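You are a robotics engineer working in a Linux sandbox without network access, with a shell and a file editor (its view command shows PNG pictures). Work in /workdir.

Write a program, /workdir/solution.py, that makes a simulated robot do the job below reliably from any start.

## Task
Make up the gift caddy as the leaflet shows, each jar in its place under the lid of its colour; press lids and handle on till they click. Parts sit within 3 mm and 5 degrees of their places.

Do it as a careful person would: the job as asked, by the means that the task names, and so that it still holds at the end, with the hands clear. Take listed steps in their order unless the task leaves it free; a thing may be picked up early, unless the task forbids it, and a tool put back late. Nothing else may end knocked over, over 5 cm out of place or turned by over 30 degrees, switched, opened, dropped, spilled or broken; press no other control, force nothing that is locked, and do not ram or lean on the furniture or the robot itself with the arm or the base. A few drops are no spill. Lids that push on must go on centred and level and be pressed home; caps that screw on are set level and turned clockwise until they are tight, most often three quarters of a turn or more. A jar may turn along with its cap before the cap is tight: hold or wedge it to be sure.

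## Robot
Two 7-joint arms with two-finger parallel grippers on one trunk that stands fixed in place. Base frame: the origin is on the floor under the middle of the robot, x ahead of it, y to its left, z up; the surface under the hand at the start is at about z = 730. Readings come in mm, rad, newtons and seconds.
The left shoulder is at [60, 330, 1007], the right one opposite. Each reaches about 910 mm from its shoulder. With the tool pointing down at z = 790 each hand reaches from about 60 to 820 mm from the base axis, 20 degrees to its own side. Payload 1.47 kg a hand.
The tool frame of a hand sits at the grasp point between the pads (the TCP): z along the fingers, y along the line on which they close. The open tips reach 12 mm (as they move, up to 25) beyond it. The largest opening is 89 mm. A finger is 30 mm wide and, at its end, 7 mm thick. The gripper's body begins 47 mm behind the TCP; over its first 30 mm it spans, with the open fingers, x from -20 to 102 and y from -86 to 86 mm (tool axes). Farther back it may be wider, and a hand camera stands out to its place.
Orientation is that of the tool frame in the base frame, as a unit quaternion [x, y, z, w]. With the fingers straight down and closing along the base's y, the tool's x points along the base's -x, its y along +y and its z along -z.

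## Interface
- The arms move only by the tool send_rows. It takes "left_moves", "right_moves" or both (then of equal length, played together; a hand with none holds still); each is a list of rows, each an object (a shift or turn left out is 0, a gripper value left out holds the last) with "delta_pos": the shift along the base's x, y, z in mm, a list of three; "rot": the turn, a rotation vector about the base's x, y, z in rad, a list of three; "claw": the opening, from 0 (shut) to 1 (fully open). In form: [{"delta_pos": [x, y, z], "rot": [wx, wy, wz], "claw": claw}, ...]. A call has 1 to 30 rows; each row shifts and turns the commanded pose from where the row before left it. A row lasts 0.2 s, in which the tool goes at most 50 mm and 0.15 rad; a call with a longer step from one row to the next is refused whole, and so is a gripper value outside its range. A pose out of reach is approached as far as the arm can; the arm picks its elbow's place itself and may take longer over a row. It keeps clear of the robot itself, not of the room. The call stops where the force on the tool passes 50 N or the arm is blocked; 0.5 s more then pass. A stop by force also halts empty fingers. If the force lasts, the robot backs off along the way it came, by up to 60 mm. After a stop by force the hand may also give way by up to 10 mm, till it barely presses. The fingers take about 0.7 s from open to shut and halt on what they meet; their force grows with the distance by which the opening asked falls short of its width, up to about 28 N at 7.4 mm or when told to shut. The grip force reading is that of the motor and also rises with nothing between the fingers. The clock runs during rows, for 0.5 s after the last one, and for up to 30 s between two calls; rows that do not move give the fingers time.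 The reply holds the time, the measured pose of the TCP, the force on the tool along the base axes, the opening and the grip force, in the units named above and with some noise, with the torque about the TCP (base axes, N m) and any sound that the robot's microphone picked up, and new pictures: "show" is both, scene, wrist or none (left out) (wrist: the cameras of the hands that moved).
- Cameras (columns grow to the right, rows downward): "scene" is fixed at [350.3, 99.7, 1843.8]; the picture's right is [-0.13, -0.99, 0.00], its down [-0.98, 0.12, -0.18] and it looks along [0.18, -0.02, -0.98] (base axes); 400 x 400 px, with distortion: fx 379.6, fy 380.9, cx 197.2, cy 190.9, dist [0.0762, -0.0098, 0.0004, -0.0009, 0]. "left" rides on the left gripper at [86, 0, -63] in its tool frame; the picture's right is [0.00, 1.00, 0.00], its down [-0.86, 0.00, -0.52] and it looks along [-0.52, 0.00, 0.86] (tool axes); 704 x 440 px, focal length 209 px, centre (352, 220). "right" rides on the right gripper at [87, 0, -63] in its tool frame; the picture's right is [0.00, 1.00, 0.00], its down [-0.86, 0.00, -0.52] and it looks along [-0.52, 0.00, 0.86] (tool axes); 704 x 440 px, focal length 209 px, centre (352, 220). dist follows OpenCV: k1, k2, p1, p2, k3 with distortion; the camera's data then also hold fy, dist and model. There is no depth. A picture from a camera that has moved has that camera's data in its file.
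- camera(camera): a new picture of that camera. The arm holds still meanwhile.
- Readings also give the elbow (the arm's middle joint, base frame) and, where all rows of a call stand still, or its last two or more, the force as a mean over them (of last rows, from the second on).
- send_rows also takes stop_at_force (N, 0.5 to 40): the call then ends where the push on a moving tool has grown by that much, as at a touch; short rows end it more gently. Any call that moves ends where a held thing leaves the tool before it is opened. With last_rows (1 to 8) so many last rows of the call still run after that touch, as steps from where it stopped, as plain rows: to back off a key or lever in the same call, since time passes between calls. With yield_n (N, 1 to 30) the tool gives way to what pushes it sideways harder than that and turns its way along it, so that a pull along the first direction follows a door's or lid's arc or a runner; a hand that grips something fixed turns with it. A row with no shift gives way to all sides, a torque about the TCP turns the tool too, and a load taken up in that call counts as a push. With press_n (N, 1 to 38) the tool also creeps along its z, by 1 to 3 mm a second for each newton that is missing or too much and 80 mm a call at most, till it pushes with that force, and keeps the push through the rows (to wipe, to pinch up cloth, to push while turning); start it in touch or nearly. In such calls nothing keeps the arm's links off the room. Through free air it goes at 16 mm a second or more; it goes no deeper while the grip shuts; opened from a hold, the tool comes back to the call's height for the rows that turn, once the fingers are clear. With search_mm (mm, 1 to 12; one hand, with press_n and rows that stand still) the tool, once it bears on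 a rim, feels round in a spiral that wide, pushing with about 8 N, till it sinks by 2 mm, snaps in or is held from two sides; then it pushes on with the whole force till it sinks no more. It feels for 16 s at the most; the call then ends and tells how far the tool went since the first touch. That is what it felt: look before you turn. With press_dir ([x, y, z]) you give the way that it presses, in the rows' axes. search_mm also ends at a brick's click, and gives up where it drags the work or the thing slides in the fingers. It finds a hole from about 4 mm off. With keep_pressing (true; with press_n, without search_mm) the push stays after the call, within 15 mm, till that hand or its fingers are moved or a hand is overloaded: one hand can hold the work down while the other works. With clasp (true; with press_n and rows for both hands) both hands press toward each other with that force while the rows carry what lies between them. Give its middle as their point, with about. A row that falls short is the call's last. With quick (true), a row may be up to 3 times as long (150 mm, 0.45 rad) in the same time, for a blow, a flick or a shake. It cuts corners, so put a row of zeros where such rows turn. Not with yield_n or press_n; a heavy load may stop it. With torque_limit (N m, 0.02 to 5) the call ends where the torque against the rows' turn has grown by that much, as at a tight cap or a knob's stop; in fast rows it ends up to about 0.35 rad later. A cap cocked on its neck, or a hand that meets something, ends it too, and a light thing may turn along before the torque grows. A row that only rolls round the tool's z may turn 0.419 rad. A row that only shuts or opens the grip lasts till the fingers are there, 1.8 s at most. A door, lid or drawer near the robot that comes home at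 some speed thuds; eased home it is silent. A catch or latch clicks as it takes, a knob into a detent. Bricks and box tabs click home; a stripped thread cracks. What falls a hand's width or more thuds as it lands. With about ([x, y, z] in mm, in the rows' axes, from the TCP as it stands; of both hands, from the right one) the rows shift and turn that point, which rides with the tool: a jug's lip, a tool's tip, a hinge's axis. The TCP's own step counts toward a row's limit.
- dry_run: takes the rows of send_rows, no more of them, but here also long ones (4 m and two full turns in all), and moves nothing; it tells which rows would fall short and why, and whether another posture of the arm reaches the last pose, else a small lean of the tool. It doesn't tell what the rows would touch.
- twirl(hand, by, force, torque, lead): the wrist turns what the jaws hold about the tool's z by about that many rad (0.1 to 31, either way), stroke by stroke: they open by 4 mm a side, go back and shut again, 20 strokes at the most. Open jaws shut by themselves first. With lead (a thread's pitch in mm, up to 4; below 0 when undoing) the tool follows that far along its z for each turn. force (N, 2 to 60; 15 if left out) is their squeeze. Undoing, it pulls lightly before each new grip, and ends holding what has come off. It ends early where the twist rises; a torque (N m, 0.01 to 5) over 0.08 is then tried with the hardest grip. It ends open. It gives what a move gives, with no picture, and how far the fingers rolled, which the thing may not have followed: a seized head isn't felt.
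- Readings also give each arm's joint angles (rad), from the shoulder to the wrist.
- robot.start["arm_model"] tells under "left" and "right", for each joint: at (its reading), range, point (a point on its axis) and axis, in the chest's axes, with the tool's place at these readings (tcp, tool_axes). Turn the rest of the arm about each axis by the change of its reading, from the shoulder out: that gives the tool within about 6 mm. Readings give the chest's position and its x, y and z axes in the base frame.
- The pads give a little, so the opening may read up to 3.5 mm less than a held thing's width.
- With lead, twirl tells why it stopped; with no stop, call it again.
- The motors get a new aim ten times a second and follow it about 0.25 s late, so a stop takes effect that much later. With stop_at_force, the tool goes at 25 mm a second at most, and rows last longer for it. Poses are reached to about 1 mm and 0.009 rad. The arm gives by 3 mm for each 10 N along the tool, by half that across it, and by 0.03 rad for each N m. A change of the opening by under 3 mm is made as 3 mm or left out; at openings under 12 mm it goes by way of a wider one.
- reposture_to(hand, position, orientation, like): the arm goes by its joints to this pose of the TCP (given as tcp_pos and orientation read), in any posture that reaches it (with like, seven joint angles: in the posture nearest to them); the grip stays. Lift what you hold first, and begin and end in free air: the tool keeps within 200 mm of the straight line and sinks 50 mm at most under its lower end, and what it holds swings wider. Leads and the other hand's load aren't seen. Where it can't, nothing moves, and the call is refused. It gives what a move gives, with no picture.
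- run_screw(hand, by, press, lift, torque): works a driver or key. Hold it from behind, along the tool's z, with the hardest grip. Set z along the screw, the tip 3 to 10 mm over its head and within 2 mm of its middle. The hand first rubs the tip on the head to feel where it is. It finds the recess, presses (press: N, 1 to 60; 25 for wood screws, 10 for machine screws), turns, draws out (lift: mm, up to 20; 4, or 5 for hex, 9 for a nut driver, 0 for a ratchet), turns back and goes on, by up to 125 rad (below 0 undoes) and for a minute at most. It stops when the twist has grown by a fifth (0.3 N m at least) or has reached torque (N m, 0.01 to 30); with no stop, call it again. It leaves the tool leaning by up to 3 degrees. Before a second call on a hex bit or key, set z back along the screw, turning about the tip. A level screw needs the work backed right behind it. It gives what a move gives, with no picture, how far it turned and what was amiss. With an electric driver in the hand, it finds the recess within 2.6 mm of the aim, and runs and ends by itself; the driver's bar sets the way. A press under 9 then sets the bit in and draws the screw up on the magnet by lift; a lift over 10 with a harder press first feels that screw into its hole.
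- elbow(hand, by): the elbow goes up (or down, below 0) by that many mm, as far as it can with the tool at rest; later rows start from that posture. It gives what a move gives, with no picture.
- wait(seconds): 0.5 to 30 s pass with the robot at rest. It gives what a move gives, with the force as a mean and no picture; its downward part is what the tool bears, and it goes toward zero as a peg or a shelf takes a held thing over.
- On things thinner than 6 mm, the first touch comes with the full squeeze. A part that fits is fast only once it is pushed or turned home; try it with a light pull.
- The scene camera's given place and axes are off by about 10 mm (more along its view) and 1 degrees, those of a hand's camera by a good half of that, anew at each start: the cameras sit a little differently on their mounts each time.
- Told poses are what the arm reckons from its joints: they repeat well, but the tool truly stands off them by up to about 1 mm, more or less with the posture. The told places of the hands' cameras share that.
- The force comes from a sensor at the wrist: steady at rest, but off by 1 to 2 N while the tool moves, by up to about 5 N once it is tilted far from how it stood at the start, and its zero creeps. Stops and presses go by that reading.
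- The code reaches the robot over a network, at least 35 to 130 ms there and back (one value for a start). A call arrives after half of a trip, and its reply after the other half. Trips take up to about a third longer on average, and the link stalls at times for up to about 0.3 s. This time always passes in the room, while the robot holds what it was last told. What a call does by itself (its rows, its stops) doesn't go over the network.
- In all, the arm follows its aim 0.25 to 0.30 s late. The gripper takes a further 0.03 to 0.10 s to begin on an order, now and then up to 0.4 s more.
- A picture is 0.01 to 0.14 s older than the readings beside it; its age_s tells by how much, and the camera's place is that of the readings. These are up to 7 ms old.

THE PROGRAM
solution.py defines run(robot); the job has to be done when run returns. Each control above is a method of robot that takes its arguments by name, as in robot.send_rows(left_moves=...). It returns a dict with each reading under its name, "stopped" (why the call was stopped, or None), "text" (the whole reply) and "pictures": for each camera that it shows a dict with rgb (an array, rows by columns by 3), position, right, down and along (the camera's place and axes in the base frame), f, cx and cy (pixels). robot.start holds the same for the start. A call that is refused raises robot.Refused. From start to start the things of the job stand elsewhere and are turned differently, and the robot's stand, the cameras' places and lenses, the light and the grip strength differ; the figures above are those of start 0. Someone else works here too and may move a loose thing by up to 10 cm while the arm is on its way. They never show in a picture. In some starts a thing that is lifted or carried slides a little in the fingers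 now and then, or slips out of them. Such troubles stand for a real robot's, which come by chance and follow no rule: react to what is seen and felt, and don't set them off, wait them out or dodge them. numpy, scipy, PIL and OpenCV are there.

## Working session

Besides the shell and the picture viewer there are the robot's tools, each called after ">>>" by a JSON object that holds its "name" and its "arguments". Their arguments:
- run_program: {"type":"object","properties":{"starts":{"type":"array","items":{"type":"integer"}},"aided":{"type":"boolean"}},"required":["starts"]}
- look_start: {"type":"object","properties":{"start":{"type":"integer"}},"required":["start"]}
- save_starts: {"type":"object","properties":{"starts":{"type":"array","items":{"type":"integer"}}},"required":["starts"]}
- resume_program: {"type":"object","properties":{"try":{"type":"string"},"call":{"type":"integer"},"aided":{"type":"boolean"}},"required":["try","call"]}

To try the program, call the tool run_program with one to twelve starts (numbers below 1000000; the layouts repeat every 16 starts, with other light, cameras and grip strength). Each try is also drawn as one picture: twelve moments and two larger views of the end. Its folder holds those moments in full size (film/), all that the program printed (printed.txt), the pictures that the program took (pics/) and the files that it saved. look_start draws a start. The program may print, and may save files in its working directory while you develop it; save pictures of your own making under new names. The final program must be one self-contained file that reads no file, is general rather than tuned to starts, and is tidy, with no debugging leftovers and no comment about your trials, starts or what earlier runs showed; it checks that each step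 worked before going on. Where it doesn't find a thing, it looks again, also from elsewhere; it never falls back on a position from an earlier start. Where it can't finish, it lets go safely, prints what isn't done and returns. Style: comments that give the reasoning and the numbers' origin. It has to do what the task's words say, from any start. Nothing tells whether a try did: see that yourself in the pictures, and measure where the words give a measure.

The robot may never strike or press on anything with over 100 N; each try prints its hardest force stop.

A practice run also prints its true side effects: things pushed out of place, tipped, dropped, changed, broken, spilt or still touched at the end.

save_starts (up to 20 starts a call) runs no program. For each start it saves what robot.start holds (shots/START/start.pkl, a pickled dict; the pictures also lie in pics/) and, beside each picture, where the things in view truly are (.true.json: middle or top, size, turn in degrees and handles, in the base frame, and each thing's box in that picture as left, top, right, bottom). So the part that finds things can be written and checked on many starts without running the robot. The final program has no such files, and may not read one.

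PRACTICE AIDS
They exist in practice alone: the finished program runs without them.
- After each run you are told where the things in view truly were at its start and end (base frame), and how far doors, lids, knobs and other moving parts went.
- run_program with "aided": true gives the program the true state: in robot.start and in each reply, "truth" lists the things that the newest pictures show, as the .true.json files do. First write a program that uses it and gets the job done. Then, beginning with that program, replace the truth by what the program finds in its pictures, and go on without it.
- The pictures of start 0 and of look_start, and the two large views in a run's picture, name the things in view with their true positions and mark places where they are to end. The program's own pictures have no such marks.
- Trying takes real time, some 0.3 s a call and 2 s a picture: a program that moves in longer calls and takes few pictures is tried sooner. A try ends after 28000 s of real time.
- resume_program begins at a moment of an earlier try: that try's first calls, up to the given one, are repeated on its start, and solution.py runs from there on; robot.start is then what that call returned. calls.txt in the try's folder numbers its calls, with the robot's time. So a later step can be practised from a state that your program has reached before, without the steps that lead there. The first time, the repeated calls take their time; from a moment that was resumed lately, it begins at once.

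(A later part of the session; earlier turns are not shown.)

```bash
cd /workdir && cat src/90_job*
```

```text
# ---------------------------------------------------------------- the job

class Job(Table):

    # ------------------------------------------------------------ getting about

    def way_to(self, arm, goal, then=(), like=None, styles=None):
        """An empty hand rather swings, which also sets its posture. A full one rather goes straight,
        and if it can, high enough for a load that slides."""
        obstacles = self.obstacles(arm)
        ways = (route(arm, arm.joints, arm.pose, goal, arm.skin(slide), obstacles, swings, then, like)
                for slide in ((SLIDE, 0) if arm.load else (0,)) for swings in styles or (not arm.load, bool(arm.load)))
        return next(filter(None, ways), None)

    def travel(self, arm, way):
        if not way:
            raise Trouble(f"the {arm.side} hand has no clear way")
        if not way.swings:
            arm.move(*way.up, *way.down)
        elif arm.move(*way.up) and arm.swing(way.down[0], way.joints):
            arm.move(*way.down[1:])
        elif not arm.stopped:
            # The robot has refused the swing.
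            return self.travel(arm, self.way_to(arm, way.down[-1], styles=[False]))
        if arm.load:
            self.check_hold(arm)
        if arm.stopped or steps_between(arm.pose, way.down[-1], 12) > 1:
            raise Trouble(f"the {arm.side} hand didn't get there: {arm.stopped or 'out of reach'}")

    def retire(self, arm):
        """Takes an arm to its resting place; if the other one is in its way, that one goes first."""
        if np.linalg.norm((arm.pose - arm.rest)[:3, 3]) > 10:
            way, other = self.way_to(arm, arm.rest), self.other(arm)
            if not way:
                self.travel(other, self.way_to(other, other.rest))
            self.travel(arm, way or self.way_to(arm, arm.rest))

    def visit(self, arm, poses):
        """Takes the empty hand to the first of the poses that it can get to, and looks."""
        obstacles = self.obstacles(arm)
        for T in poses:
            if arm.reaches(T) and clearance(carry(T, hand_skin(89)), obstacles) > 25:
                way = self.way_to(arm, T)
                if way:
                    self.travel(arm, way)
                    arm.grip(WIDE_OPEN)
                    return [self.look(arm)]
        return []

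    def watch(self, arm, thing):
        """Has the free hand look at what the other one holds, from beside its fingers."""
        T, blind = thing.pose, self.other(arm).hand() + self.solids(thing)
        points = carry(T, thing.kind.shape.edges[::6, :3])
        target = points.mean(axis=0) - 25 * UP

        def merit(tool):
            eye = carry(tool, CAMERA_AT)
            seen = ~np.any([solid.hides(eye, points) for solid in blind], axis=0)
            return seen.mean() * (0.3 + abs(unit(target - eye) @ thing.parent.pose[:3, 1])) / np.linalg.norm(target - eye) * (eye[2] - TABLE) ** 0.5

        bearings = arm.bearing(target) + np.arange(-60, 61, 15)
        poses = [outlook(target, *how) for how in itertools.product(bearings, (35, 45, 55), (230, 290))]
        return self.visit(arm, sorted(poses, key=merit, reverse=True))

    def find_again(self, thing):
        """Searches for a thing around its last place, from several sides, and then all over the table."""
        dbg("find again", thing.name)
        last = thing.pose[:3, 3]
        free = sorted((arm for arm in self.arms if not arm.load), key=lambda arm: np.linalg.norm(last - arm.linkage.shoulder))
        views = []
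        for arm, everywhere in [(free[0], False)] + [(arm, True) for arm in free]:
            if len(free) == 2:
                self.retire(self.other(arm))
            for poses in [[T] for T in overviews(arm)] if everywhere else [outlooks(arm, last, aside) for aside in (0, -50, 50)]:
                views += self.visit(arm, poses)
            plan = Plan(views, *TOP) if everywhere else Plan(views, last[:2] - 250, last[:2] + 250)
            # What falls may have pushed its neighbours away.
            for part in self.jars + self.lids:
                if (part is not thing and not part.parent and np.linalg.norm(part.pose[:3, 3] - last) < 220
                        and self.fitted(part, views, dict(x=4, y=4))[1] < part.kind.faintest):
                    self.locate(part, plan, thing)
            if self.locate(thing, plan):
                if thing.kind is JARS.fallen:
                    # Which end is which shows best from straight above.
                    views += self.visit(arm, outlooks(arm, carry(thing.pose, BAND[0] * UP), 0))
                    thing.put(thing.kind.right_way(thing.pose, views))
                dbg("found", thing.name, round(tilt_of(thing.pose)), thing.pose[:3, 3].round(), truth=(thing, thing.pose))
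                thing.lost = False
                return
        raise Trouble(f"can't find the {thing.name}")

    # ------------------------------------------------------------ taking and leaving

    def check_hold(self, arm):
        thing = arm.load
        if arm.opening < 0.5 * thing.kind.width:
            # The arm stops about half a second after a thing has left it.
            place = thing.pose[:2, 3] + np.clip((thing.origin - thing.pose)[:2, 3], -70, 70)
            thing.put(pose((*place, thing.origin[2, 3]), thing.origin[:3, :3]))
            arm.load, thing.kind, thing.lost = None, thing.upright_kind, True
            raise Trouble(f"the {thing.name} slipped out of the fingers")

    def choose(self, thing, start, goals, arms=None, kind=None):
        """How a thing is most easily taken at the start and put at one of the goals; None if it
        can't be. In a tight spot a round thing is also tried from the sides between the usual ones."""
        kind, arms = kind or thing.kind, arms or [arm for arm in self.arms if not arm.load]
        tries = (self.best_choice(thing, kind, arms, start, goals, aside) for aside in ((0, 5, -5) if kind.is_round else (0,)))
        return next(filter(None, tries), None)

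    def best_choice(self, thing, kind, arms, start, goals, aside):
        options = []
        poses = [T @ standing(0, 0, 0, aside) @ turn for T in kind.as_gripped(start) for turn in kind.turns]
        for arm in arms:
            # The other arm will go out of the way, unless it still holds the thing.
            before, after = (self.obstacles(arm, thing, other_rests=rests) for rests in (not self.other(arm).load, True))
            for grasp in kind.grasps:
                takes = [(cost, T) for cost, T in easiest(arm, poses, grasp, kind.gaps[0], before, 3)
                         if can_close(T @ grasp, kind, before)]
                puts = takes and easiest(arm, [goal @ turn for goal in goals for turn in kind.turns], grasp, kind.gaps[1], after, 3)
                # A grasp is the safer the deeper, the nearer the middle and the more square-on it is.
                risk = np.linalg.norm(grasp[:3, 3]) / 8 + 40 * (1 - np.abs(grasp[:3, 1]).max())
                options += [(a + b + risk + np.linalg.norm(turn_between(A, B)) / 2, arm, before, after, grasp, A, B)
                            for a, A in takes for b, B in puts]
        for cost, arm, before, after, grasp, A, B in sorted(options, key=lambda option: option[0])[:12]:
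            above, over = backed(A @ grasp, RISE), raised(B @ grasp, RISE)
            loaded = np.vstack([hand_skin(kind.width), carry(inverse(grasp), kind.shape.skin)])
            # Either the arm begins in a usual posture, or in that which leads to one at the goal.
            backward = (way[-1] for q in itertools.islice(arm.linkage.postures(over), 1)
                        for way in [straight(arm, q, over, above)] if way)
            for joints in itertools.chain(itertools.islice(arm.linkage.postures(above), 2), backward):
                if (route(arm, joints, above, over, loaded, after, False, [B @ grasp]) and
                        route(arm, arm.rest_joints, arm.rest, above, hand_skin(kind.gaps[0]), before, True, [A @ grasp], joints)):
                    dbg(f"{thing.name}: {arm.side} cost {cost:.1f} tilt {180 - tilt_of(A @ grasp):.0f} x {grasp[0, 3]:.0f}",
                        f"yaw {yaw_of(A @ grasp):.0f} -> {yaw_of(B @ grasp):.0f}", joints)
                    return Choice(arm, kind, grasp, inverse(start) @ A, joints, B)
        return None

    def free_spots(self, thing):
        """Some bare places in the front of the table with room for the fingers, the handiest first."""
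        spots = np.array(list(itertools.product(range(400, 701, 30), range(-270, 391, 30), [TABLE + 8])))
        room = np.min([solid.distance(spots) for solid in self.solids(thing) + self.ground[:1]], axis=0)
        # Half way to the caddy both arms are likely to reach it.
        aim = (thing.pose + 2 * self.caddy.pose)[:3, 3] / 3 * (0.75, 1, 1)
        spots = sorted(spots[room > max(62, thing.kind.half + 10)], key=lambda spot: np.linalg.norm(spot - aim))
        return [standing(x, y, TABLE) for x, y, _ in spots[:30:3]]

    def move_aside(self, thing, suits):
        """Sets a loose thing down on a bare spot that suits; tells whether there was a way."""
        kind = thing.kind
        if thing.parent or not (kind.is_round or kind.lies is not None):
            return False
        rest = pose() if kind.lies is None else kind.shape.resting(kind.lies)
        for spot in self.free_spots(thing):
            goals = [spot @ turn @ rest for turn in ([pose()] if kind.is_round else ANY_WAY[::3])]
            grips = filter(None, (kind, kind.spare))
            for choice in filter(None, (self.choose(thing, thing.pose, [goal], kind=grip) for grip in grips for goal in goals)):
                if suits(choice.goal):
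                    dbg("aside", thing.name)
                    self.take(thing, choice)
                    self.set_down(choice.arm, choice.goal, kind)
                    return True
        return False

    def drag(self, thing, gain):
        """Presses the shut fingertips on a thing that lies, and draws it some way over the table:
        to where it has more room, or in from afar. Tells whether there was a way with such a gain."""
        if thing.parent or thing.kind is JARS or not thing.colour:
            return False
        points, others = carry(thing.pose, thing.kind.shape.skin[:, :3]), self.solids(thing) + self.ground[:1]

        def merit(shift):
            gaps = np.min([solid.distance(points + shift) for solid in others], axis=0)
            return gaps.clip(max=30).mean() + 3 * min(0, gaps.min()) - 0.3 * max(0, (points + shift)[:, 0].mean() - 700)

        along = unit(thing.pose[:3, 2 if thing in self.jars else 0] * (1, 1, 0))
        merits = {turn: (merit(DRAG / 2 * spin(UP, turn) @ along) + merit(DRAG * spin(UP, turn) @ along)) / 2 for turn in range(0, 360, 20)}
        for turn in sorted(merits, key=merits.get, reverse=True)[:5]:
            way = spin(UP, turn) @ along
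            # A jar rolls half as far as the tips go, so they begin a little behind its top.
            spot = carry(thing.pose, thing.kind.paint[:, :3].mean(axis=0)) - 10 * way + 50 * UP
            depth = 100 * min(solid.entry(spot, [spot - 100 * UP])[0] for solid in thing.solids())
            if depth == 100 or merits[turn] < merit(0) + gain:
                continue
            for lean, aside, arm in itertools.product((0, 15, 30, 45, 58, 68), (0, 30, -30, 60, -60, 90, -90), self.arms):
                T = fingertips_on(spot - depth * UP, tool_axes(arm.bearing(spot) + aside, lean))
                end, obstacles = shifted(T, DRAG * way), self.obstacles(arm, thing, other_rests=True)
                if all(easiest(arm, [between(T, end, share)], pose(), 0, obstacles, 1) for share in (0, 0.5, 1)):
                    dbg("  drag", arm.side, T[:3, 3], way, lean, aside, round(merits[turn] - merit(0), 1))
                    self.retire(self.other(arm))
                    arm.grip(0)
                    self.travel(arm, self.way_to(arm, backed(T, RISE), [T, end]))
                    thing.lost = True
                    if not arm.move(raised(T, 10), raised(T, -22), step=5, guard=3):
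                        dbg("   touch", (arm.pose - T)[:3, 3], arm.force - arm.idle_force)
                        arm.wipe(DRAG * way)
                        dbg("   wiped", (arm.pose - T)[:3, 3], arm.force - arm.idle_force)
                    arm.move(backed(arm.pose, RISE), step=15)
                    thing.put(shifted(thing.pose, DRAG * way))
                    self.find_again(thing)
                    return True
        return False

    def make_room(self, thing):
        """Does what it can to give the fingers room at a thing, and tells whether it could. A short
        divider may go in before its twin; the nearest jar or lid can go to a bare spot."""
        skin = carry(thing.pose, thing.kind.shape.skin)
        gaps = {part: clearance(skin, part.solids(), 90) for part in self.parts if part is not thing and not part.parent}
        near = sorted((part for part in gaps if gaps[part] < 90), key=gaps.get)
        for part in near:
            if part.kind is thing.upright_kind is SHORT and gaps[part] < 40:
                self.install(part)
                return True
        return self.drag(thing, 3) or any(
            self.move_aside(part, lambda T: clearance(skin, part.kind.shape.at(T), 100) == 100) for part in near) or self.drag(thing, -1)

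    def take_by(self, thing, method, failure):
        """Takes a thing by the choice that the method gives for its pose. Where there is none, the
        thing is first set down where there is one, or else its neighbours are taken away."""
        for _ in range(7):
            choice = method(thing.pose)
            if choice:
                self.take(thing, choice)
                return choice
            if thing.parent in self.arms or not (self.move_aside(thing, method) or self.make_room(thing)):
                break
        raise Impasse(failure)

    def set_upright(self, thing):
        """Takes up a thing that has fallen over. A jar is stood on a bare spot. So is a lid, but on
        its rim, which is as far as one grip can turn it. Anything else stays in the hand, for the
        other one to take it over."""
        failure = f"no hand can set the {thing.name} upright"
        if thing.upright_kind.is_round:
            # A lid's top then faces the robot, from where it can be taken again.
            turns = ANY_WAY if thing in self.jars else [turn @ LID.resting(spin(Y, -90), 0.8) for turn in ANY_WAY[8:17]]
            choice = self.take_by(thing, lambda start: self.choose(
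                thing, start, [spot @ turn for spot in self.free_spots(thing)[:3] for turn in turns]), failure)
            return self.set_down(choice.arm, choice.goal, thing.upright_kind)
        givers = [arm for arm in self.arms if self.to_place(thing, MEETINGS[0], [self.other(arm)])]
        self.take_by(thing, lambda start: givers and self.choose(thing, start, MEETINGS, givers), failure)
< truncated lines 243-337 >
... _, T in puts:
            above = drawn_in(arm, shifted(T, (TABLE + height - T[2, 3]) * UP - back * T[:3, 0]) @ grasp)
            way = self.way_to(arm, above, [T @ grasp])
            if way:
                self.travel(arm, way)
                return inverse(goal) @ T
        raise Trouble(f"the {thing.name} can't be brought to its place")

    def in_hand(self, arm, views):
        """The load's pose as the views show it, and whether it has slid between the pads. That
        counts only where it fits the pictures clearly better than the grasp as it was made."""
        thing = arm.load
        pads = arm.pose @ pose((0, 0, tip_length(thing.kind.width) - 8))
        kept = self.fitted(thing, views, dict(x=3, z=4, pitch=3), pads)
        slid = max((self.fitted(thing, views, dict(x=7, z=7, pitch=7), pads, raised(thing.pose, -by))
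                    for by in np.linspace(0, SLIDE, 3)), key=lambda pair: pair[1])
        has_slid = slid[1] > max(kept[1] + 0.12, 0.6 * SURE)
        dbg("  in hand", len(views), round(kept[1], 2), round(slid[1], 2), "SLID" * has_slid, (slid[0] - thing.pose)[:3, 3], truth=(thing, thing.pose))
        return (slid if has_slid else kept)[0], has_slid

    def sight(self, arm):
        """Looks where the caddy is now and how the load sits in the fingers. Gives the views.

        The hand's own camera sees a flat part edge-on and tells depth to only 3 mm. So the other
        hand comes to look from the side, but for a jar or lid that shows no sign of a slide."""
        thing, views = arm.load, [self.look(arm)]
        if thing.doubted or not thing.kind.is_round or self.in_hand(arm, views)[1]:
            views += self.watch(self.other(arm), thing)
            T, has_slid = self.in_hand(arm, views)
            thing.put(T if has_slid or thing.doubted or not thing.kind.is_round else thing.pose, arm)
            dbg("  held", truth=(thing, thing.pose))
        if thing is self.handle:
            self.refit(thing, views, dict(x=1, y=1, z=1, roll=0.5, pitch=0.5, yaw=0.5))
        if not self.refit(self.caddy, views, dict(x=8, y=8, yaw=3)):
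            self.caddy.lost = True
            raise Trouble("the caddy has been moved")
        thing.doubted = True        # until it is gripped anew: a second try follows a mishap
        return views

    def confirm(self, part, hands, spans):
        """Checks that a part sits in the caddy as it was meant to; in doubt also from another side.
        The pictures tell its height to about 3 mm."""
        meant, views = part.local, [self.look(hand) for hand in hands]
        for aside in (None, -30 * hands[0].sign):
            part.local = meant
            if aside:
                views += self.visit(hands[0], outlooks(hands[0], part.pose[:3, 3], aside))
            self.refit(self.caddy, views, dict(x=5, y=5, yaw=2))
            seen = self.refit(part, views, spans)
            if seen and carry(part.local - meant, part.kind.shape.skin)[:, 2].max() < 5:
                return
        part.lost = not seen
        raise Trouble(f"the {part.name} doesn't sit right")

    def lower(self, arm, goal, guard=4):
        """Moves the load to a pose, gently, and tells how far above it the load has stopped."""
        thing = arm.load
        arm.move(raised(goal, -1.5) @ inverse(thing.local), step=3, guard=guard)
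        self.check_hold(arm)
        dbg("  lowered", (thing.pose - goal)[:3, 3], arm.force - arm.idle_force, bool(arm.stopped))
        return (thing.pose - goal)[2, 3]

    def line_up(self, arm, goal, *heights):
        thing = arm.load
        arm.move(*[raised(goal, height) @ inverse(thing.local) for height in heights], step=5, guard=4)
        self.check_hold(arm)

    # ------------------------------------------------------------ the steps

    def seat_of(self, thing):
        """The pose in which the hand lets a thing go at its place."""
        T = raised(self.caddy.pose @ thing.seat, CARD_FALL * (thing is self.card))
        return pose(T[:3, 3]) if thing.upright_kind.is_round else T

    def is_seated(self, part):
        """Whether a flat part stands in its slot, or a jar anywhere in its cell."""
        kind, seat = part.upright_kind, self.caddy.pose @ part.seat
        corners = list(itertools.product((-kind.half, kind.half), [0], (0, 40)))
        miss = min(np.linalg.norm(carry(part.pose - seat @ turn, corners), axis=1).max() for turn in kind.turns)
        return miss < (12 if kind is JARS else 5) and kind not in (LIDS, HANDLES)

    def turn_caddy(self, home):
        """Takes the caddy and sets it down near its home, facing the robot as nearly as one
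        hand can manage. The handle goes in most easily with the caddy at -8 degrees."""
        caddy = self.caddy
        left = abs(wrapped(yaw_of(caddy.pose) + 8))
        yaws = [-8] + [yaw for yaw in (0, -16, 8, -24, 16, 24, -156, 156, -164, 164) if abs(wrapped(yaw + 8)) < left - 5]
        for yaw, shift in itertools.product(yaws, itertools.product((-15, -30, 0), (0, 15, -15, 30))):
            goal = standing(*(home + shift), TABLE, yaw)
            clear = clearance(carry(goal, CADDY.skin), self.solids(caddy) + self.ground[:1]) > 10
            choice = clear and self.choose(caddy, caddy.pose, [goal])
            if choice:
                dbg("caddy goal", shift, yaw)
                self.take(caddy, choice)
                return self.set_down(choice.arm, goal, CADDIES)
        raise Trouble("no hand can turn the caddy")

    def face_caddy(self):
        """Sets the empty caddy anew if its pocket faces away, where no hand could slot the card in,
        or if the handle, which takes the longest reach, could not be brought to it with a little to
        spare. So far out an arm barely spans half a turn, so it may go by stages."""
        home = self.caddy.pose[:2, 3]
        for _ in range(3):
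            nudged = self.caddy.pose @ standing(4, 0, 0, 2)
            if abs(yaw_of(nudged)) < 30 and self.choose(self.handle, self.handle.pose, [nudged @ self.handle.seat]):
                return
            self.persist(self.turn_caddy, home)

    def put_jar(self, arm, jar):
        turn = self.hover(arm, self.seat_of(jar), FLOOR + JAR_HEIGHT + HOVER)
        self.sight(arm)
        seat = self.seat_of(jar) @ turn
        self.line_up(arm, seat, (jar.pose - seat)[2, 3] - 3, 8)
        if arm.stopped or self.lower(arm, seat) > 8:
            raise Trouble(f"the {jar.name} doesn't go into its cell")
        self.let_go(arm, self.caddy)
        jar.put(pose((*jar.pose[:2, 3], TABLE + FLOOR)), self.caddy)
        self.confirm(jar, [arm], dict(x=8, y=8))

    def put_lid(self, arm, lid):
        jar = self.jars[self.lids.index(lid)]
        turn = self.hover(arm, self.seat_of(lid), LIDS_TOP + HOVER, back=60)
        self.refit(jar, self.sight(arm), dict(x=8, y=8))
        home = pose(jar.pose[:3, 3] + LID_HOME * UP) @ turn
        self.line_up(arm, home, (lid.pose - home)[2, 3] - 2, 16)
        # A lid that has slid over the neck stops 2 mm short of home, one on the neck's rim 10 mm.
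        if arm.stopped or self.lower(arm, home) > 6.5:
            raise Trouble(f"the {lid.name} caught on the jar's rim")
        clicked, grip = arm.press(22, 7), arm.pose
        self.let_go(arm, self.caddy)
        lid.put(pose((*lid.pose[:2, 3], home[2, 3])), self.caddy)
        if not clicked:
            self.push_home(arm, lid, LID_HEIGHT)
        self.centre(arm, lid, grip)
        jar.put(raised(lid.pose, -LID_HOME), self.caddy)

    def centre(self, arm, lid, grip):
        """A jar has 7 mm of play in its cell, so it is shifted by its closed lid till it stands in
        the middle. Lid and caddy are measured in one picture, and the hand returns to the very
        pose that it gripped in; that way the camera's own errors drop out."""
        for tries_left in range(3, -1, -1):
            arm.move(raised(grip, RISE))
            left_at, views = lid.pose, [self.look(arm)]
            seen = self.refit(self.caddy, views, dict(x=5, y=5, yaw=2)) and self.refit(lid, views, dict(x=9, y=9))
            miss, sprung = ((T - lid.pose)[:3, 3] * (1, 1, 0) for T in (self.seat_of(lid), left_at))
            dbg("  miss", miss, seen, truth=(lid, self.seat_of(lid)))
            if not seen or np.linalg.norm(miss) < 1.3 or not tries_left:
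                break
            if np.linalg.norm(sprung) > 3:
                grip = shifted(grip, -sprung)
            if arm.move(raised(grip, RISE - 10), grip, step=5, guard=4):
                arm.grip(0)
                grip = shifted(arm.pose, miss)
                arm.move(raised(arm.pose, 4), raised(grip, 4), grip, step=3, guard=12)
                lid.put(shifted(lid.pose, miss), self.caddy)
                grip = arm.pose
                arm.grip(LIDS.gaps[1])
        if np.linalg.norm(miss) > 3:
            print(f"The {lid.name} stands {np.linalg.norm(miss):.0f} mm off its place.")

    def put_flat(self, arm, part):
        """Slots in a divider or the card. Each is only 2 or 3 mm shorter than its slot, so one
        corner goes in first, a little inside; that end is then laid against the slot's end, drawn
        back by the play, and the other end let down. The card also slides down the caddy's wall."""
        is_card = part is self.card
        mouth, play = (POCKET_TOP - POCKET_FLOOR - CARD_FALL, 1.5) if is_card else (RIM - FLOOR, 1.0)
        turn = self.hover(arm, self.seat_of(part), (LIDS_TOP if is_card else RIM) + HOVER)
        self.sight(arm)
        seat, end = self.seat_of(part) @ turn, -np.sign(part.local[0, 0])
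        slope = np.degrees(5.5 / part.kind.half)    # 11 mm between the two corners

        def at(along, height, tipped=1, across=2 * is_card):
            tip = swung(Y, end * slope * tipped, end * part.kind.half * X)
            return seat @ pose((end * along, across, height)) @ tip @ inverse(part.local)

        clear = (part.pose - seat)[2, 3] - 3
        entered = arm.move(at(-2.5, clear, 1, -5 * is_card), at(-2.5, mouth + 6, 1, -5 * is_card), step=5, guard=4)
        entered = entered and arm.move(at(-2.5, mouth + 5), at(-2.5, mouth - 7), step=2, guard=6)
        dbg("  entered", entered, (inverse(seat) @ part.pose)[:3, 3], arm.force - arm.idle_force)
        if entered:
            arm.move(at(play + 1.5, mouth - 7), step=2, guard=6)
            dbg("  flush", (inverse(seat) @ part.pose)[:3, 3], arm.force - arm.idle_force, bool(arm.stopped))
            seat = shifted(seat, seat[:3, 0] * end * 1.5)
            arm.move(at(0, mouth - 7), at(0, mouth - 7, 0), step=2, guard=6)
            dbg("  level", (inverse(seat) @ part.pose)[:3, 3], arm.force - arm.idle_force, bool(arm.stopped))
        if not entered or self.lower(arm, seat, guard=8) > 5:
            raise Trouble(f"the {part.name} doesn't go into its slot")
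        self.let_go(arm, self.caddy)
        part.local = part.seat @ turn
        self.confirm(part, [arm, self.other(arm)], dict(x=3, y=1, z=6, roll=3, pitch=3))
        part.local = part.seat @ turn

    def put_handle(self, arm, handle):
        turn = self.hover(arm, self.seat_of(handle), SOCKET_TOP + HOVER)
        self.sight(arm)
        seat = self.seat_of(handle) @ turn
        self.line_up(arm, seat, (handle.pose - seat)[2, 3] - 3)
        # The sockets leave each leg 1 mm of play; if one lands on the rim, the hand feels around.
        for x, y, yaw in ((0, 0, 0), (1.4, 0, 0), (-1.4, 0, 0), (0, 1.4, 0), (0, -1.4, 0), (0, 0, 0.6), (0, 0, -0.6)):
            self.line_up(arm, seat @ standing(x, y, 0, yaw), SOCKET_TOP - HANDLE_HOME + 6)
            if self.lower(arm, seat @ standing(x, y, 0, yaw)) < 8:
                break
        else:
            raise Trouble("the handle doesn't go into its sockets")
        clicked = arm.press(22, 5)
        self.let_go(arm, self.caddy)
        handle.put(seat, self.caddy)
        if not clicked:
            self.push_home(arm, handle, BAR + 8)

    def push_home(self, arm, thing, top):
        """Presses on the middle of a thing's top with the shut fingertips, for a catch that takes
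        more than the pads' friction passes on."""
        for lean in (0, 6, 12):
            touch = fingertips_on(carry(thing.pose, top * UP), arm.pose[:3, :3] @ spin(Y, lean))
            if arm.reaches(raised(touch, 15)):
                break
        arm.grip(0)
        arm.move(raised(touch, 15), raised(touch, -4), step=3, guard=4)
        dbg("  tips on", (arm.pose - touch)[:3, 3], arm.force - arm.idle_force)
        clicked = arm.press(38, 8)
        arm.move(raised(touch, RISE - 20))
        arm.grip(thing.kind.gaps[1])
        if not clicked:
            raise Trouble(f"the {thing.name} didn't click")

    def install(self, part):
        put = (self.put_jar if part in self.jars else self.put_lid if part in self.lids
               else self.put_handle if part is self.handle else self.put_flat)
        if not part.parent and self.is_seated(part):
            # It was out of sight for a while, or has fallen into its place.
            part.put(pose((*part.pose[:2, 3], TABLE + part.seat[2, 3]), part.pose[:3, :3]), self.caddy)
        else:
            if part.parent not in self.arms or part.kind is not part.upright_kind:
                self.fetch(part)
            put(part.parent, part)
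        part.done = True

    def persist(self, step, *how):
        """Tries a step up to eight times; before each try it looks for whatever has gone astray."""
        for tries_left in range(7, -1, -1):
            try:
                for thing in [self.caddy] + self.parts:
                    if thing.lost:
                        self.find_again(thing)
                return step(*how)
            except Trouble as trouble:
                dbg("TROUBLE", trouble)
                if not tries_left or isinstance(trouble, Impasse):
                    raise
                for arm in self.arms:
                    if arm.load:
                        arm.move(raised(arm.pose, 25), step=10)

    def stand_down(self):
        """Puts back what a hand still holds, as well as it can, and takes both hands away."""
        for arm in self.arms:
            with contextlib.suppress(Trouble, self.robot.Refused):
                if arm.load:
                    with contextlib.suppress(Trouble):
                        self.hover(arm, arm.load.origin, 25)
                if arm.load:
                    self.lower(arm, raised(arm.load.pose, TABLE - arm.load.pose[2, 3]))
                    self.let_go(arm, None)
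                self.retire(arm)

    def run(self):
        try:
            self.survey()
            self.face_caddy()
            for part in self.parts:
                if not part.done:
                    self.persist(self.install, part)
        except (Trouble, self.robot.Refused) as trouble:
            print(f"Stopped: {trouble}. Not in place: {', '.join(part.name for part in self.parts if not part.done)}.")
        self.stand_down()


def run(robot):
    Job(robot).run()
```

```bash
cd /workdir && sed -n 240,340p src/90_job.py
```

```text
            return self.set_down(choice.arm, choice.goal, thing.upright_kind)
        givers = [arm for arm in self.arms if self.to_place(thing, MEETINGS[0], [self.other(arm)])]
        self.take_by(thing, lambda start: givers and self.choose(thing, start, MEETINGS, givers), failure)

    def offer(self, thing):
        """Holds a thing upright in mid-air so that the other hand can take it, and has that one look."""
        giver, grasp = thing.parent, inverse(thing.local)
        self.retire(self.other(giver))
        for _, goal in easiest(giver, MEETINGS, grasp, thing.kind.width, self.obstacles(giver), 12):
            way = self.way_to(giver, goal @ grasp)
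            if way:
                self.travel(giver, way)
                if self.to_place(thing, thing.pose):
                    break
        self.refit(thing, [self.look(giver)] + self.watch(self.other(giver), thing), TUMBLING)

    def to_place(self, thing, start, arms=None):
        return self.choose(thing, start, [self.seat_of(thing)], arms, thing.upright_kind)

    def fetch(self, thing):
        """Takes a thing so that it can go to its place."""
        for _ in range(3):
            if thing.kind is not thing.upright_kind and not thing.parent:
                self.set_upright(thing)
        if thing.parent in self.arms:
            self.offer(thing)
        self.take_by(thing, functools.partial(self.to_place, thing), f"no hand can take the {thing.name} to its place")

    def set_down(self, arm, spot, kind):
        """Puts the load on the table, where it is then of that kind."""
        thing = arm.load
        spot = spot @ self.hover(arm, spot, spot[2, 3] - TABLE + 30)
        if self.lower(arm, spot) > 10:
            raise Trouble(f"something is in the way of the {thing.name}")
        self.let_go(arm, None)
        thing.kind = kind
        thing.put(pose((*thing.pose[:2, 3], spot[2, 3]), spot[:3, :3]))
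        if not self.refit(thing, [self.look(arm)], dict(x=8, y=8, yaw=3)):
            self.find_again(thing)

    def take(self, thing, choice):
        arm, kind, grasp, turn, giver = choice.arm, choice.kind, choice.grasp, choice.turn, self.other(choice.arm)
        if not giver.load:
            self.retire(giver)
        arm.grip(kind.gaps[0])
        T = thing.pose @ turn @ grasp
        approach = functools.partial(self.way_to, arm, backed(T, RISE), [T], choice.joints)
        way = approach(styles=[True])
        if not way:
            self.retire(arm)
        self.travel(arm, way or approach())
        spans = dict(x=8, y=8) if kind.is_round else dict(x=8, y=6, yaw=2)
        if not self.refit(thing, [self.look(arm)], spans) and not giver.load:
            thing.lost = True
            raise Trouble(f"the {thing.name} has been moved")
        T, above = thing.pose @ turn @ grasp, arm.pose
        arrived = arm.move(backed(T, RISE - 5), backed(T, -kind.sink), step=5, guard=4)
        arrived = arrived or np.linalg.norm((T - arm.pose)[:3, 3]) < 2
        if arrived:
            arm.grip(0)
        if not arrived or abs(arm.opening - kind.width) > min(3.5, kind.width / 2):
            dbg("  no grip", arm.opening, arm.stopped, (T - arm.pose)[:3, 3])
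            arm.grip(kind.gaps[0])
            arm.move(above)
            raise Trouble(f"the fingers missed the {thing.name}")
        # The pads centre it between them and square it up; along them it stays where it stood.
        slip = (inverse(arm.pose) @ T)[:3, 3] * (1, 0, 1)
        if giver.load:
            giver.load = None
            giver.grip(thing.kind.gaps[1])
            giver.move(giver.pose @ pose(-2 * RISE * UP), step=15)
            self.retire(giver)
        elif tilt_of(thing.pose) < 5:
            thing.origin = thing.pose
        thing.parent, thing.local, thing.kind, thing.doubted = arm, pose(slip) @ inverse(grasp), kind, False
        arm.load, arm.clicked = thing, False
        dbg("  gripped", arm.opening, slip, arm.force - arm.idle_force)
        if not kind.is_round and not arm.move(backed(arm.pose, 15), step=5, guard=20):
            dbg("  stuck", arm.force - arm.idle_force)
            self.check_hold(arm)
            self.let_go(arm, None)
            raise Trouble(f"the {thing.name} sticks in its stand")

    def let_go(self, arm, parent):
        thing = arm.load
        thing.put(thing.pose, parent)
        arm.load = None
        arm.grip(thing.kind.gaps[1])
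        arm.move(backed(arm.pose, RISE), step=15)

    def hover(self, arm, goal, height, back=0):
        """Brings the load above its goal, its underside at that height over the table and, if
        wished, a little back so that it hides less. Gives the turn of the goal that it chose."""
        thing = arm.load
        grasp, kind = inverse(thing.local), thing.kind
        puts = easiest(arm, [goal @ turn for turn in kind.turns], grasp, kind.gaps[1], self.obstacles(arm), 6, spare=0)
        puts.sort(key=lambda put: put[0] + np.linalg.norm(turn_between(thing.pose, put[1])) / 2)
        for _, T in puts:
            above = drawn_in(arm, shifted(T, (TABLE + height - T[2, 3]) * UP - back * T[:3, 0]) @ grasp)
            way = self.way_to(arm, above, [T @ grasp])
            if way:
```

```bash
cd /workdir && cat src/75_table.py src/65_things.py
```

```text
# ---------------------------------------------------------------- what stands where

# The leaflet's plan of the jars, back row first and from left to right, in the caddy's frame.
CELLS = dict(red=(36, 72), yellow=(36, 0), green=(36, -72), pink=(-36, 72), blue=(-36, 0), orange=(-36, -72))
LID_HOME = 60.0         # a closed lid's underside above the jar's
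LIDS_TOP = FLOOR + LID_HOME + LID_HEIGHT
CARD_FALL = 8.0         # the card slides the last mm by itself, where the lids leave no room for a finger
HANDLE_HOME = 10.0

# Where the left camera goes to see the table (place, yaw, tilt, roll); the right one mirrors it.
# The turns about all three axes are what reveals the camera's mount.
SURVEY = [((560, 250, 1090), 0, 30, 0), ((700, 260, 1060), 0, 48, 0), ((620, 100, 1070), -45, 25, 15),
          ((520, 120, 1050), -90, 10, 0), ((560, 330, 1050), 55, 15, -15), ((480, 200, 1080), -20, 38, -18),
          ((600, 60, 1020), -10, 5, 0)]
TOP = (270, -620), (1010, 720)      # the corners of the part of the table that is searched

TUMBLING = dict(x=4, y=4, z=4, roll=8, pitch=4, yaw=4)      # the spans of a fit in all freedoms
SURE = 0.4              # a fit's support from which on the thing counts as seen


def overviews(arm, offset=(0, 0, 0)):
    """The tool's poses for a look over the table."""
    return [pose(np.add(place, offset) * (1, arm.sign, 1) - axes @ CAMERA_AT, axes) for place, yaw, tilt, roll in SURVEY
            for axes in [tool_axes(arm.sign * yaw, tilt, arm.sign * roll)]]


def search(plan, shape, base, levels, yaws, count):
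    """The likeliest poses of a shape, each fitted to the views, with its support."""
    spans = dict(x=5, y=5, yaw=3) if len(yaws) > 1 else dict(x=5, y=5)
    return [fit(shape, T, plan.views, spans) for T in plan.places_for(shape, base, levels, yaws, count)]


class Table:
    """The arms, the kit and all that is in their way."""

    def __init__(self, robot):
        self.robot, self.arms = robot, [Arm(robot, "left"), Arm(robot, "right")]
        self.caddy = Thing("caddy", CADDIES)
        self.dividers = [Thing("long divider", LONG, standing(0, 0, FLOOR, 90), "pale"),
                         Thing("first short divider", SHORT, standing(0, 36, FLOOR), "pale"),
                         Thing("second short divider", SHORT, standing(0, -36, FLOOR), "pale")]
        self.jars = [Thing(f"{colour} jar", JARS, standing(*cell, FLOOR), colour) for colour, cell in CELLS.items()]
        self.lids = [Thing(f"{jar.colour} lid", LIDS, raised(jar.seat, LID_HOME), jar.colour) for jar in self.jars]
        self.card = Thing("card", CARDS, standing(-78.5, 0, POCKET_FLOOR, -90))
        self.handle = Thing("handle", HANDLES, standing(0, 0, HANDLE_HOME, 90), "red")
        self.parts = [*self.dividers, *self.jars, *self.lids, self.card, self.handle]
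        self.fixtures, self.ground = [], []

    def other(self, arm):
        return self.arms[arm is self.arms[0]]

    def solids(self, *but):
        """All that is known to stand there, but for some things and whatever rides with them."""
        things = [thing for thing in [self.caddy] + self.parts
                  if thing.local is not None and thing not in but and thing.parent not in but]
        return self.fixtures + [solid for thing in things for solid in thing.solids()]

    def obstacles(self, arm, *but, other_rests=False):
        return self.solids(arm, *but) + self.other(arm).solids(other_rests) + self.ground

    def look(self, arm):
        return arm.view(arm.picture(), arm.pose, self.other(arm).hand())

    def survey(self):
        """Finds the cameras' mounts and everything on the table; if need be, from more places."""
        views, points = [], []
        # The left elbow may begin right next to the wall; that way it only draws away from it.
        left = self.arms[0]
        T, joints = left.linkage.leaned(left.joints, 12)
        if joints is not None:
            left.swing(T, joints)
        for arm in self.arms[::-1]:
            arm.swing(arm.rest, arm.rest_joints)
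            arm.grip(WIDE_OPEN)
        # What is still faint after a second round will be seen from nearer before it is gripped.
        for offset, least in (((0, 0, 0), SURE + 0.04), ((-70, -30, -20), SURE - 0.06)):
            for arm in self.arms:
                pictures, tools = [], []
                for T in overviews(arm, offset):
                    if any(arm.swing(T, joints) for joints in arm.linkage.postures(T)):
                        pictures.append(arm.picture())
                        tools.append(arm.pose)
                arm.swing(arm.rest, arm.rest_joints)
                arm.mount, seen = calibrate(pictures, tools, arm.mount)
                arm.white = white_of(map(arm.view, pictures, tools))
                points.append(seen)
                views += map(arm.view, pictures, tools)
            plan = Plan(views, *TOP)
            missing = self.identify(plan, least)
            if not missing:
                self.fixtures += LEAFLET.at(find_leaflet(np.vstack(points), views, self.caddy.pose[:3, 3]))
                self.add_wall(find_wall(plan))
                self.ground = [Clutter(plan, self.solids()), box((200, 1200), (-1500, 1500), (TABLE - 40, TABLE))]
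                return
        raise Trouble("can't find the " + ", ".join(missing))

    def add_wall(self, wall):
        self.fixtures.append(wall)
        for arm in self.arms:
            arm.linkage.leftmost = wall.T[1, 3] - wall.half[1] - 170

    def identify(self, plan, least):
        """Finds the kit in a plan of the whole table, and tells what lacks the least support."""
        views, base, missing = plan.views, TABLE + STAND_FLOOR, []
        for thing in self.parts:
            thing.local = None

        def best(name, found):
            T, support = max(found, key=lambda pair: pair[1], default=(pose(), 0))
            dbg(name, T[:3, 3], round(yaw_of(T), 1), round(support, 2))
            if support < least:
                missing.append(name)
            return T

        self.caddy.put(CADDIES.right_way(best("caddy", search(plan, CADDY, TABLE, (RIM,), range(0, 180, 3), 3)), views))
        # A flat part alone looks like any straight edge, so each is searched for with its stand.
        filled = sum((shape.moved(slot) for shape, slot in RACK_SLOTS), RACK)
        rack = best("dividers", search(plan, filled, base, (40, -2), range(0, 360, 3), 3))
        for divider, (shape, slot) in zip(self.dividers, RACK_SLOTS):
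            divider.put(fit(shape, rack @ slot, views, dict(x=8, y=2, yaw=1))[0])
        self.handle.put(best("handle", search(plan, HANDLE + HANDLE_STAND, base, (BAR, 35.5, -2), range(0, 180, 3), 3)))
        self.fixtures = RACK.at(rack) + HANDLE_STAND.at(self.handle.pose)
        # The card has play in its stand, so it is fitted once more by itself.
        stands = search(plan, CARD + CARD_STAND, base, (68, 14.5, -4), range(0, 180, 6), 12)
        card = best("card", [fit(CARD, T, views, dict(x=3, y=3), CARD_STAND.at(T)) for T, _ in stands if self.has_room(CARD, T)])
        self.card.put(CARDS.right_way(card, views))
        self.fixtures += CARD_STAND.at(card)
        for things in (self.jars, self.lids):
            kind = things[0].kind
            found = [T for T, support in search(plan, kind.shape, TABLE, kind.levels, (0,), 16)
                     if support > least and self.has_room(kind.shape, T)]
            tints = [tint_at(kind.paint, T, views, kind.shape.at(T)) for T in found]
            errors = np.array([[mismatch(tint, thing.colour) for tint in tints] for thing in things])
            named = {i: j for i, j in zip(*linear_sum_assignment(errors)) if errors[i, j] < 1}
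            for i, thing in enumerate(things):
                if i in named:
                    thing.put(found[named[i]])
                else:
                    missing.append(thing.name)
            dbg([(thing.colour, *thing.pose[:2, 3].round().astype(int).tolist()) for thing in things if thing.local is not None])
        return missing

    def fitted(self, thing, views, spans, frame=None, guess=None, kind=None):
        """A thing's pose as new views show it, and its support. The fit starts from its known pose
        and the spans count in a level frame there, unless others are given."""
        guess = thing.pose if guess is None else guess
        frame = standing(*guess[:3, 3], yaw_of(guess)) if frame is None else frame
        local = inverse(frame) @ guess
        riders = [solid for part in self.parts if part.parent is thing for solid in part.kind.shape.at(guess @ part.local)]
        T, support = fit((kind or thing.kind).shape.moved(local), frame, views, spans, self.solids(thing) + riders)
        return T @ local, support

    def refit(self, thing, views, spans):
        """Corrects a thing's pose from new views, and tells whether they bear it out."""
        T, support = self.fitted(thing, views, spans)
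        dbg(f"  fit {thing.name}: {support:.2f}", (T - thing.pose)[:3, 3], np.degrees(turn_between(thing.pose, T)), truth=(thing, T))
        # Faint edges, such as a clear jar's from above, will do if they are just where expected.
        seen = support > thing.kind.faintest and (support > SURE or np.linalg.norm((T - thing.pose)[:3, 3]) < 2)
        if seen:
            thing.put(T, thing.parent)
        return seen

    def has_room(self, shape, T, *but):
        """Whether a shape at T rests on something and is a thing of its own, not some known thing
        seen again: a clear jar's foot looks much like a lid, and the caddy's wall like a divider."""
        points = carry(T, shape.skin[:, :3])
        gaps = np.min([solid.distance(points) for solid in self.solids(*but)], axis=0)
        height = points[:, 2].min() - TABLE
        return np.median(gaps) > 5 and height > -12 and min(gaps.min(), height) < 10

    def has_colour(self, thing, kind, T, views):
        """Whether the views show a thing's colour where they would if it stood at T."""
        return mismatch(tint_at(kind.paint, T, views, kind.shape.at(T) + self.solids(thing)), thing.colour) < 1

    def sightings(self, thing, views, guesses, spans, astray):
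        """Support and pose for those guesses at a thing that the views bear out."""
        def possible(T):
            return (not thing.colour or self.has_colour(thing, kind, T, views)) and self.has_room(kind.shape, T, thing, *astray)

        for T in guesses:
            kind = thing.upright_kind.when(T)
            if possible(T):
                for _ in range(2):
                    T, support = self.fitted(thing, views, spans, T @ pose(kind.shape.edges[:, :3].mean(axis=0)), T, kind)
                dbg("  candidate", thing.name, T[:3, 3], T[:3, 2], round(support, 2), truth=(thing, T))
                if support > SURE and possible(T):
                    yield support, kind.right_way(T, views)

    def standing_still(self, thing, plan, astray):
        """The sightings of a thing that has only been moved."""
        kind, base = thing.upright_kind, (thing.pose if thing.origin is None else thing.origin)[2, 3]
        guesses = plan.places_for(kind.shape, base, kind.levels, (0,) if kind.is_round else range(0, 180, 3), 40)
        return list(self.sightings(thing, plan.views, guesses, dict(x=6, y=6, yaw=4), astray))

    def tumbled(self, thing, plan, astray):
        """The sightings of a thing that may have fallen in any way. Since these fits are free to
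        tilt, they count a little less, and less still where they leave some of the colour uncovered."""
        outline = Silhouette(thing.kind.paint, thing.colour, plan.views, self.solids(thing, *astray))
        # Shade and shine shift a hue by up to 30 degrees, and some crackers are as pale as the dividers.
        alike = [part for part in self.jars + self.lids + [self.handle] if abs(COLOURS[part.colour][0] - COLOURS[thing.colour][0]) < 30]
        for part in alike + (self.dividers + self.jars) * (thing in self.dividers):
            if part is not thing:
                outline.discount(carry(part.pose, part.kind.shape.skin[:, :3]))
        for _ in range(3):
            guesses = outline.search(plan.corner, plan.places[-1, -1])
            best, most = guesses[0], max(1e-6, outline.score(guesses[0]))
            dbg("  scores", best[:3, 3], np.round([100 * outline.score(T) / most for T in guesses]))
            # The colour doesn't tell up from down, nor where the handle's legs are. A jar won't land on its mouth.
            rolls = range(0, 360, 10) if thing is self.handle else (0, 180)
            guesses = [T @ swung(X, roll, outline.middle) for T in guesses[:12 // len(rolls) or 1] for roll in rolls]
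            guesses = [T for T in guesses if thing not in self.jars or tilt_of(T) < 135]
            found = [(support - 1.08 + outline.score(T) / most, T)
                     for support, T in self.sightings(thing, plan.views, guesses, TUMBLING, astray)]
            if found:
                break
            outline.discount(carry(best, thing.kind.paint[:, :3]))
        return found

    def locate(self, thing, plan, *astray):
        """Finds a thing in a plan, and tells whether it did."""
        found = [] if thing in self.dividers else self.standing_still(thing, plan, astray)
        if thing.colour and not any(merit > SURE + 0.15 for merit, _ in found):
            found += self.tumbled(thing, plan, astray)
        dbg("  merits", sorted(round(merit, 2) for merit, _ in found))
        if found:
            T = max(found, key=lambda seen: seen[0])[1]
            thing.kind = thing.upright_kind.when(T)
            thing.put(T)
        return bool(found)


# ---------------------------------------------------------------- kinds of things

@dataclasses.dataclass
class Kind:
    shape: Shape
    levels: tuple               # heights of the level edges by which it is searched for
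    width: int                  # between the pads
    gaps: tuple = ()            # the opening to come with, and the one to let go with
    grasps: list = ()           # the tool's poses in its frame
    turns: list = (pose(),)     # the turns that leave it the same
    leans: list = (pose(),)     # how it may give way when it is gripped
    half: float = 0.0           # of a flat part: half its length
    paint: np.ndarray = None    # the patches that show its colour
    faintest: float = 0.25      # the least support with which it counts as seen, just where it is expected
    sign: object = None         # tells from the views if a pose is right, rather than that pose flipped
    flip: np.ndarray = None
    steepest: float = 42.0      # tilted by more degrees than this, it has fallen over
    fallen: "Kind" = None       # what it is when it has fallen over
    spare: "Kind" = None        # the same thing in another grip, for getting it out of a tight spot
    lies: np.ndarray = None     # of a fallen kind: its axes when it lies flat
    rolls: tuple = (0, 180)     # of a fallen kind: the turns about its own z (degrees) that leave it the same
    sink: float = 0.0           # how far the tips press on beyond the grasp, to feel the table

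    @property
    def is_round(self):
        return len(self.turns) > 2

    def when(self, T):
        """The kind that it is in this pose."""
        return self.fallen if self.fallen and tilt_of(T) > self.steepest else self

    def as_gripped(self, T):
        """The poses that it may take as the pads close on it; a flat part that leans is also straightened."""
        ways = [T @ lean for lean in self.leans]
        if self.lies is None and not self.is_round and tilt_of(T) > 8:
            axis, pivot = unit(np.cross(T[:3, 2], UP)), carry(T, 0.75 * self.levels[0] * UP)
            ways += [swung(axis, share * min(tilt_of(T), 30), pivot) @ T for share in (0.5, 1)]
        return ways

    def face_up(self, T):
        """Of the poses in which a fallen thing is the same, the one that its grasps are meant for."""
        if self.lies is None:
            return T
        return max((T @ standing(0, 0, 0, roll) for roll in self.rolls), key=lambda T: T[2, :3] @ self.lies[2])

    def right_way(self, T, views):
        if not self.sign:
            return self.face_up(T)
        return max(self.face_up(T), self.face_up(T @ self.flip), key=lambda T: self.sign(T, views))


ANY_WAY = [standing(0, 0, 0, yaw) for yaw in range(-180, 180, 15)]
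ROUND_TILTS = (-16, -8, 0, 8, 15, 22, 30, 38, 46, 53, 60)
BOTH_WAYS = [pose(), standing(0, 0, 0, 180)]


def pinches(offsets, levels, tilts, width, yaws=(0,)):
    return [pinch(x, level, yaw, tilt, width) for x, level, tilt, yaw in itertools.product(offsets, levels, tilts, yaws)]


# The fingers lean to reach far. On a jar they stay 2 mm above the caddy's rim, on a lid 2 mm above
# the table. A short divider is taken beside its middle, where the long one will cross it; the card
# near an end, so that the finger behind it finds room between two lids.
JARS = Kind(JAR, (JAR_HEIGHT, *BAND), 54, (78, 64), pinches([0], [RIM - FLOOR + 2], (*ROUND_TILTS, 67), 54),
            ANY_WAY, paint=cylinder(JAR_RADIUS + 0.3, *BAND).coat(4, (0, 1)))
LIDS = Kind(LID, (12.8,), 58, (80, 68), pinches([0], [2], ROUND_TILTS, 58),
            ANY_WAY, paint=cylinder(28.5, 0, LID_HEIGHT).coat(4), steepest=100,
            sign=hollow_sign, flip=swung(X, 180, LID_HEIGHT / 2 * UP))
LONG, SHORT = (
    Kind(shape, (40,), 4, (28, 20), pinches(offsets, (10, 20), (0, 12, 24, 36, 46), 4), BOTH_WAYS, half=half,
         paint=shape.solids[0].coat(4))
    for shape, offsets, half in ((LONG_DIVIDER, (0, -58, 58), 105), (SHORT_DIVIDER, (-26, 26), 69)))
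CARDS = Kind(CARD, (68,), 3, (24, 13), pinches((-28, 28), [58], (0,), 3, (0, 180)),
             leans=[swung(X, lean, 63 * UP) for lean in (0, -6, -10, -13, 6, 10, 13)], half=35,
             sign=print_sign, flip=BOTH_WAYS[1])
HANDLES = Kind(HANDLE, (BAR,), 16, (50, 40), pinches((0, -25), [BAR - 19], (0, 15, 30, 45, 55, 65, 72), 16), BOTH_WAYS, half=123,
               paint=HANDLE.solids[-1].coat(4))
CADDIES = Kind(CADDY, (RIM,), 6, (30, 26), [standing(0, 0, 0, yaw) @ pose(109 * Y) @ grasp for yaw in (0, 180)
                                            for grasp in pinches((-34, 34), [18], (-8, -4, 0, 4, 8), 6, (0, 180))], half=134,
               faintest=0.45, sign=pocket_sign, flip=BOTH_WAYS[1])


def can_fall(kind, lies, where, grasps, **changes):
    """Tells how a kind is taken when it has fallen over; the grasps count from a height on its own axis."""
    kind.fallen = dataclasses.replace(kind, **dict(
        dict(lies=lies, levels=(), turns=[pose()], grasps=[pose(where * UP, lies.T) @ grasp for grasp in grasps]), **changes))


def edge_pinches(inner, outer):
    """Grasps across a divider's long edges, beside where the other hand will take it over. They are
    also rolled, for one that lies aslant; toward its top edge only at an end and with the camera
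    outward, or the other hand would find no room."""
    return [pose(axes=spin(X, roll)) @ pinch(x, level - 20 * np.sin(np.radians(abs(roll))), yaw, 0, 40)
            for roll, level in itertools.product((0, -14, 14, -28, 28), (-0.8, 0.5))
            for x, yaw in itertools.product((-outer, -inner, inner, outer), (0, 180))
            if roll <= 0 or x == (-outer if yaw else outer)]


# An edge pinch would buckle the card, so the card is taken up only where it still stands or leans.
for divider, offsets in ((LONG, (42, 88)), (SHORT, (20, 52))):
    can_fall(divider, spin(X, 90), 20, edge_pinches(*offsets), width=40, gaps=(53, 53), sink=2.5,
             flip=swung(X, 180, 20 * UP), sign=functools.partial(notch_sign, divider.shape))
can_fall(HANDLES, spin(X, 90), BAR, pinches((-25, 25), [-5], (0, 15, 30), 16, (0, 180)), gaps=(36, 36))
can_fall(JARS, spin(Y, 90), 38, pinches((0, -12), [-15], (0, -10, -20, -32, -44, 15, 30), 54, (0, 180)), shape=LYING_JAR, gaps=(74, 68),
         rolls=range(360), sign=foot_sign, flip=swung(X, 180, np.mean(BAND) * UP))
can_fall(LIDS, spin(X, 180), LID_HEIGHT, pinches([0], [2], (0, 30, 46, 58, -25), 58), turns=ANY_WAY)
# A jar that has rolled against something is taken by its ends. The pads reach 17 mm past its axis,
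# so that they bear on the rim of its mouth.
JARS.fallen.spare = dataclasses.replace(JARS.fallen, width=70, gaps=(88, 82), grasps=[
    pose(JAR_HEIGHT / 2 * UP, spin(Y, 90).T @ tool_axes(yaw, tilt)) @ pose((17 - tip_length(70)) * UP)
    for yaw in (90, -90) for tilt in (0, 15, 30, 45, 58, -15)])


class Thing:
    """A part of the kit. It stands by itself, or rides with a parent: a hand, the caddy, a jar."""

    def __init__(self, name, kind, seat=None, colour=None):
        self.name, self.seat, self.colour = name, seat, colour
        self.kind = self.upright_kind = kind
        self.parent, self.local, self.origin = None, None, None
        self.lost = self.doubted = self.done = False

    @property
    def pose(self):
        return self.parent.pose @ self.local if self.parent else self.local

    def put(self, T, parent=None):
        self.parent, self.local = parent, inverse(parent.pose) @ T if parent else T

    def solids(self):
        return self.kind.shape.at(self.pose)
```

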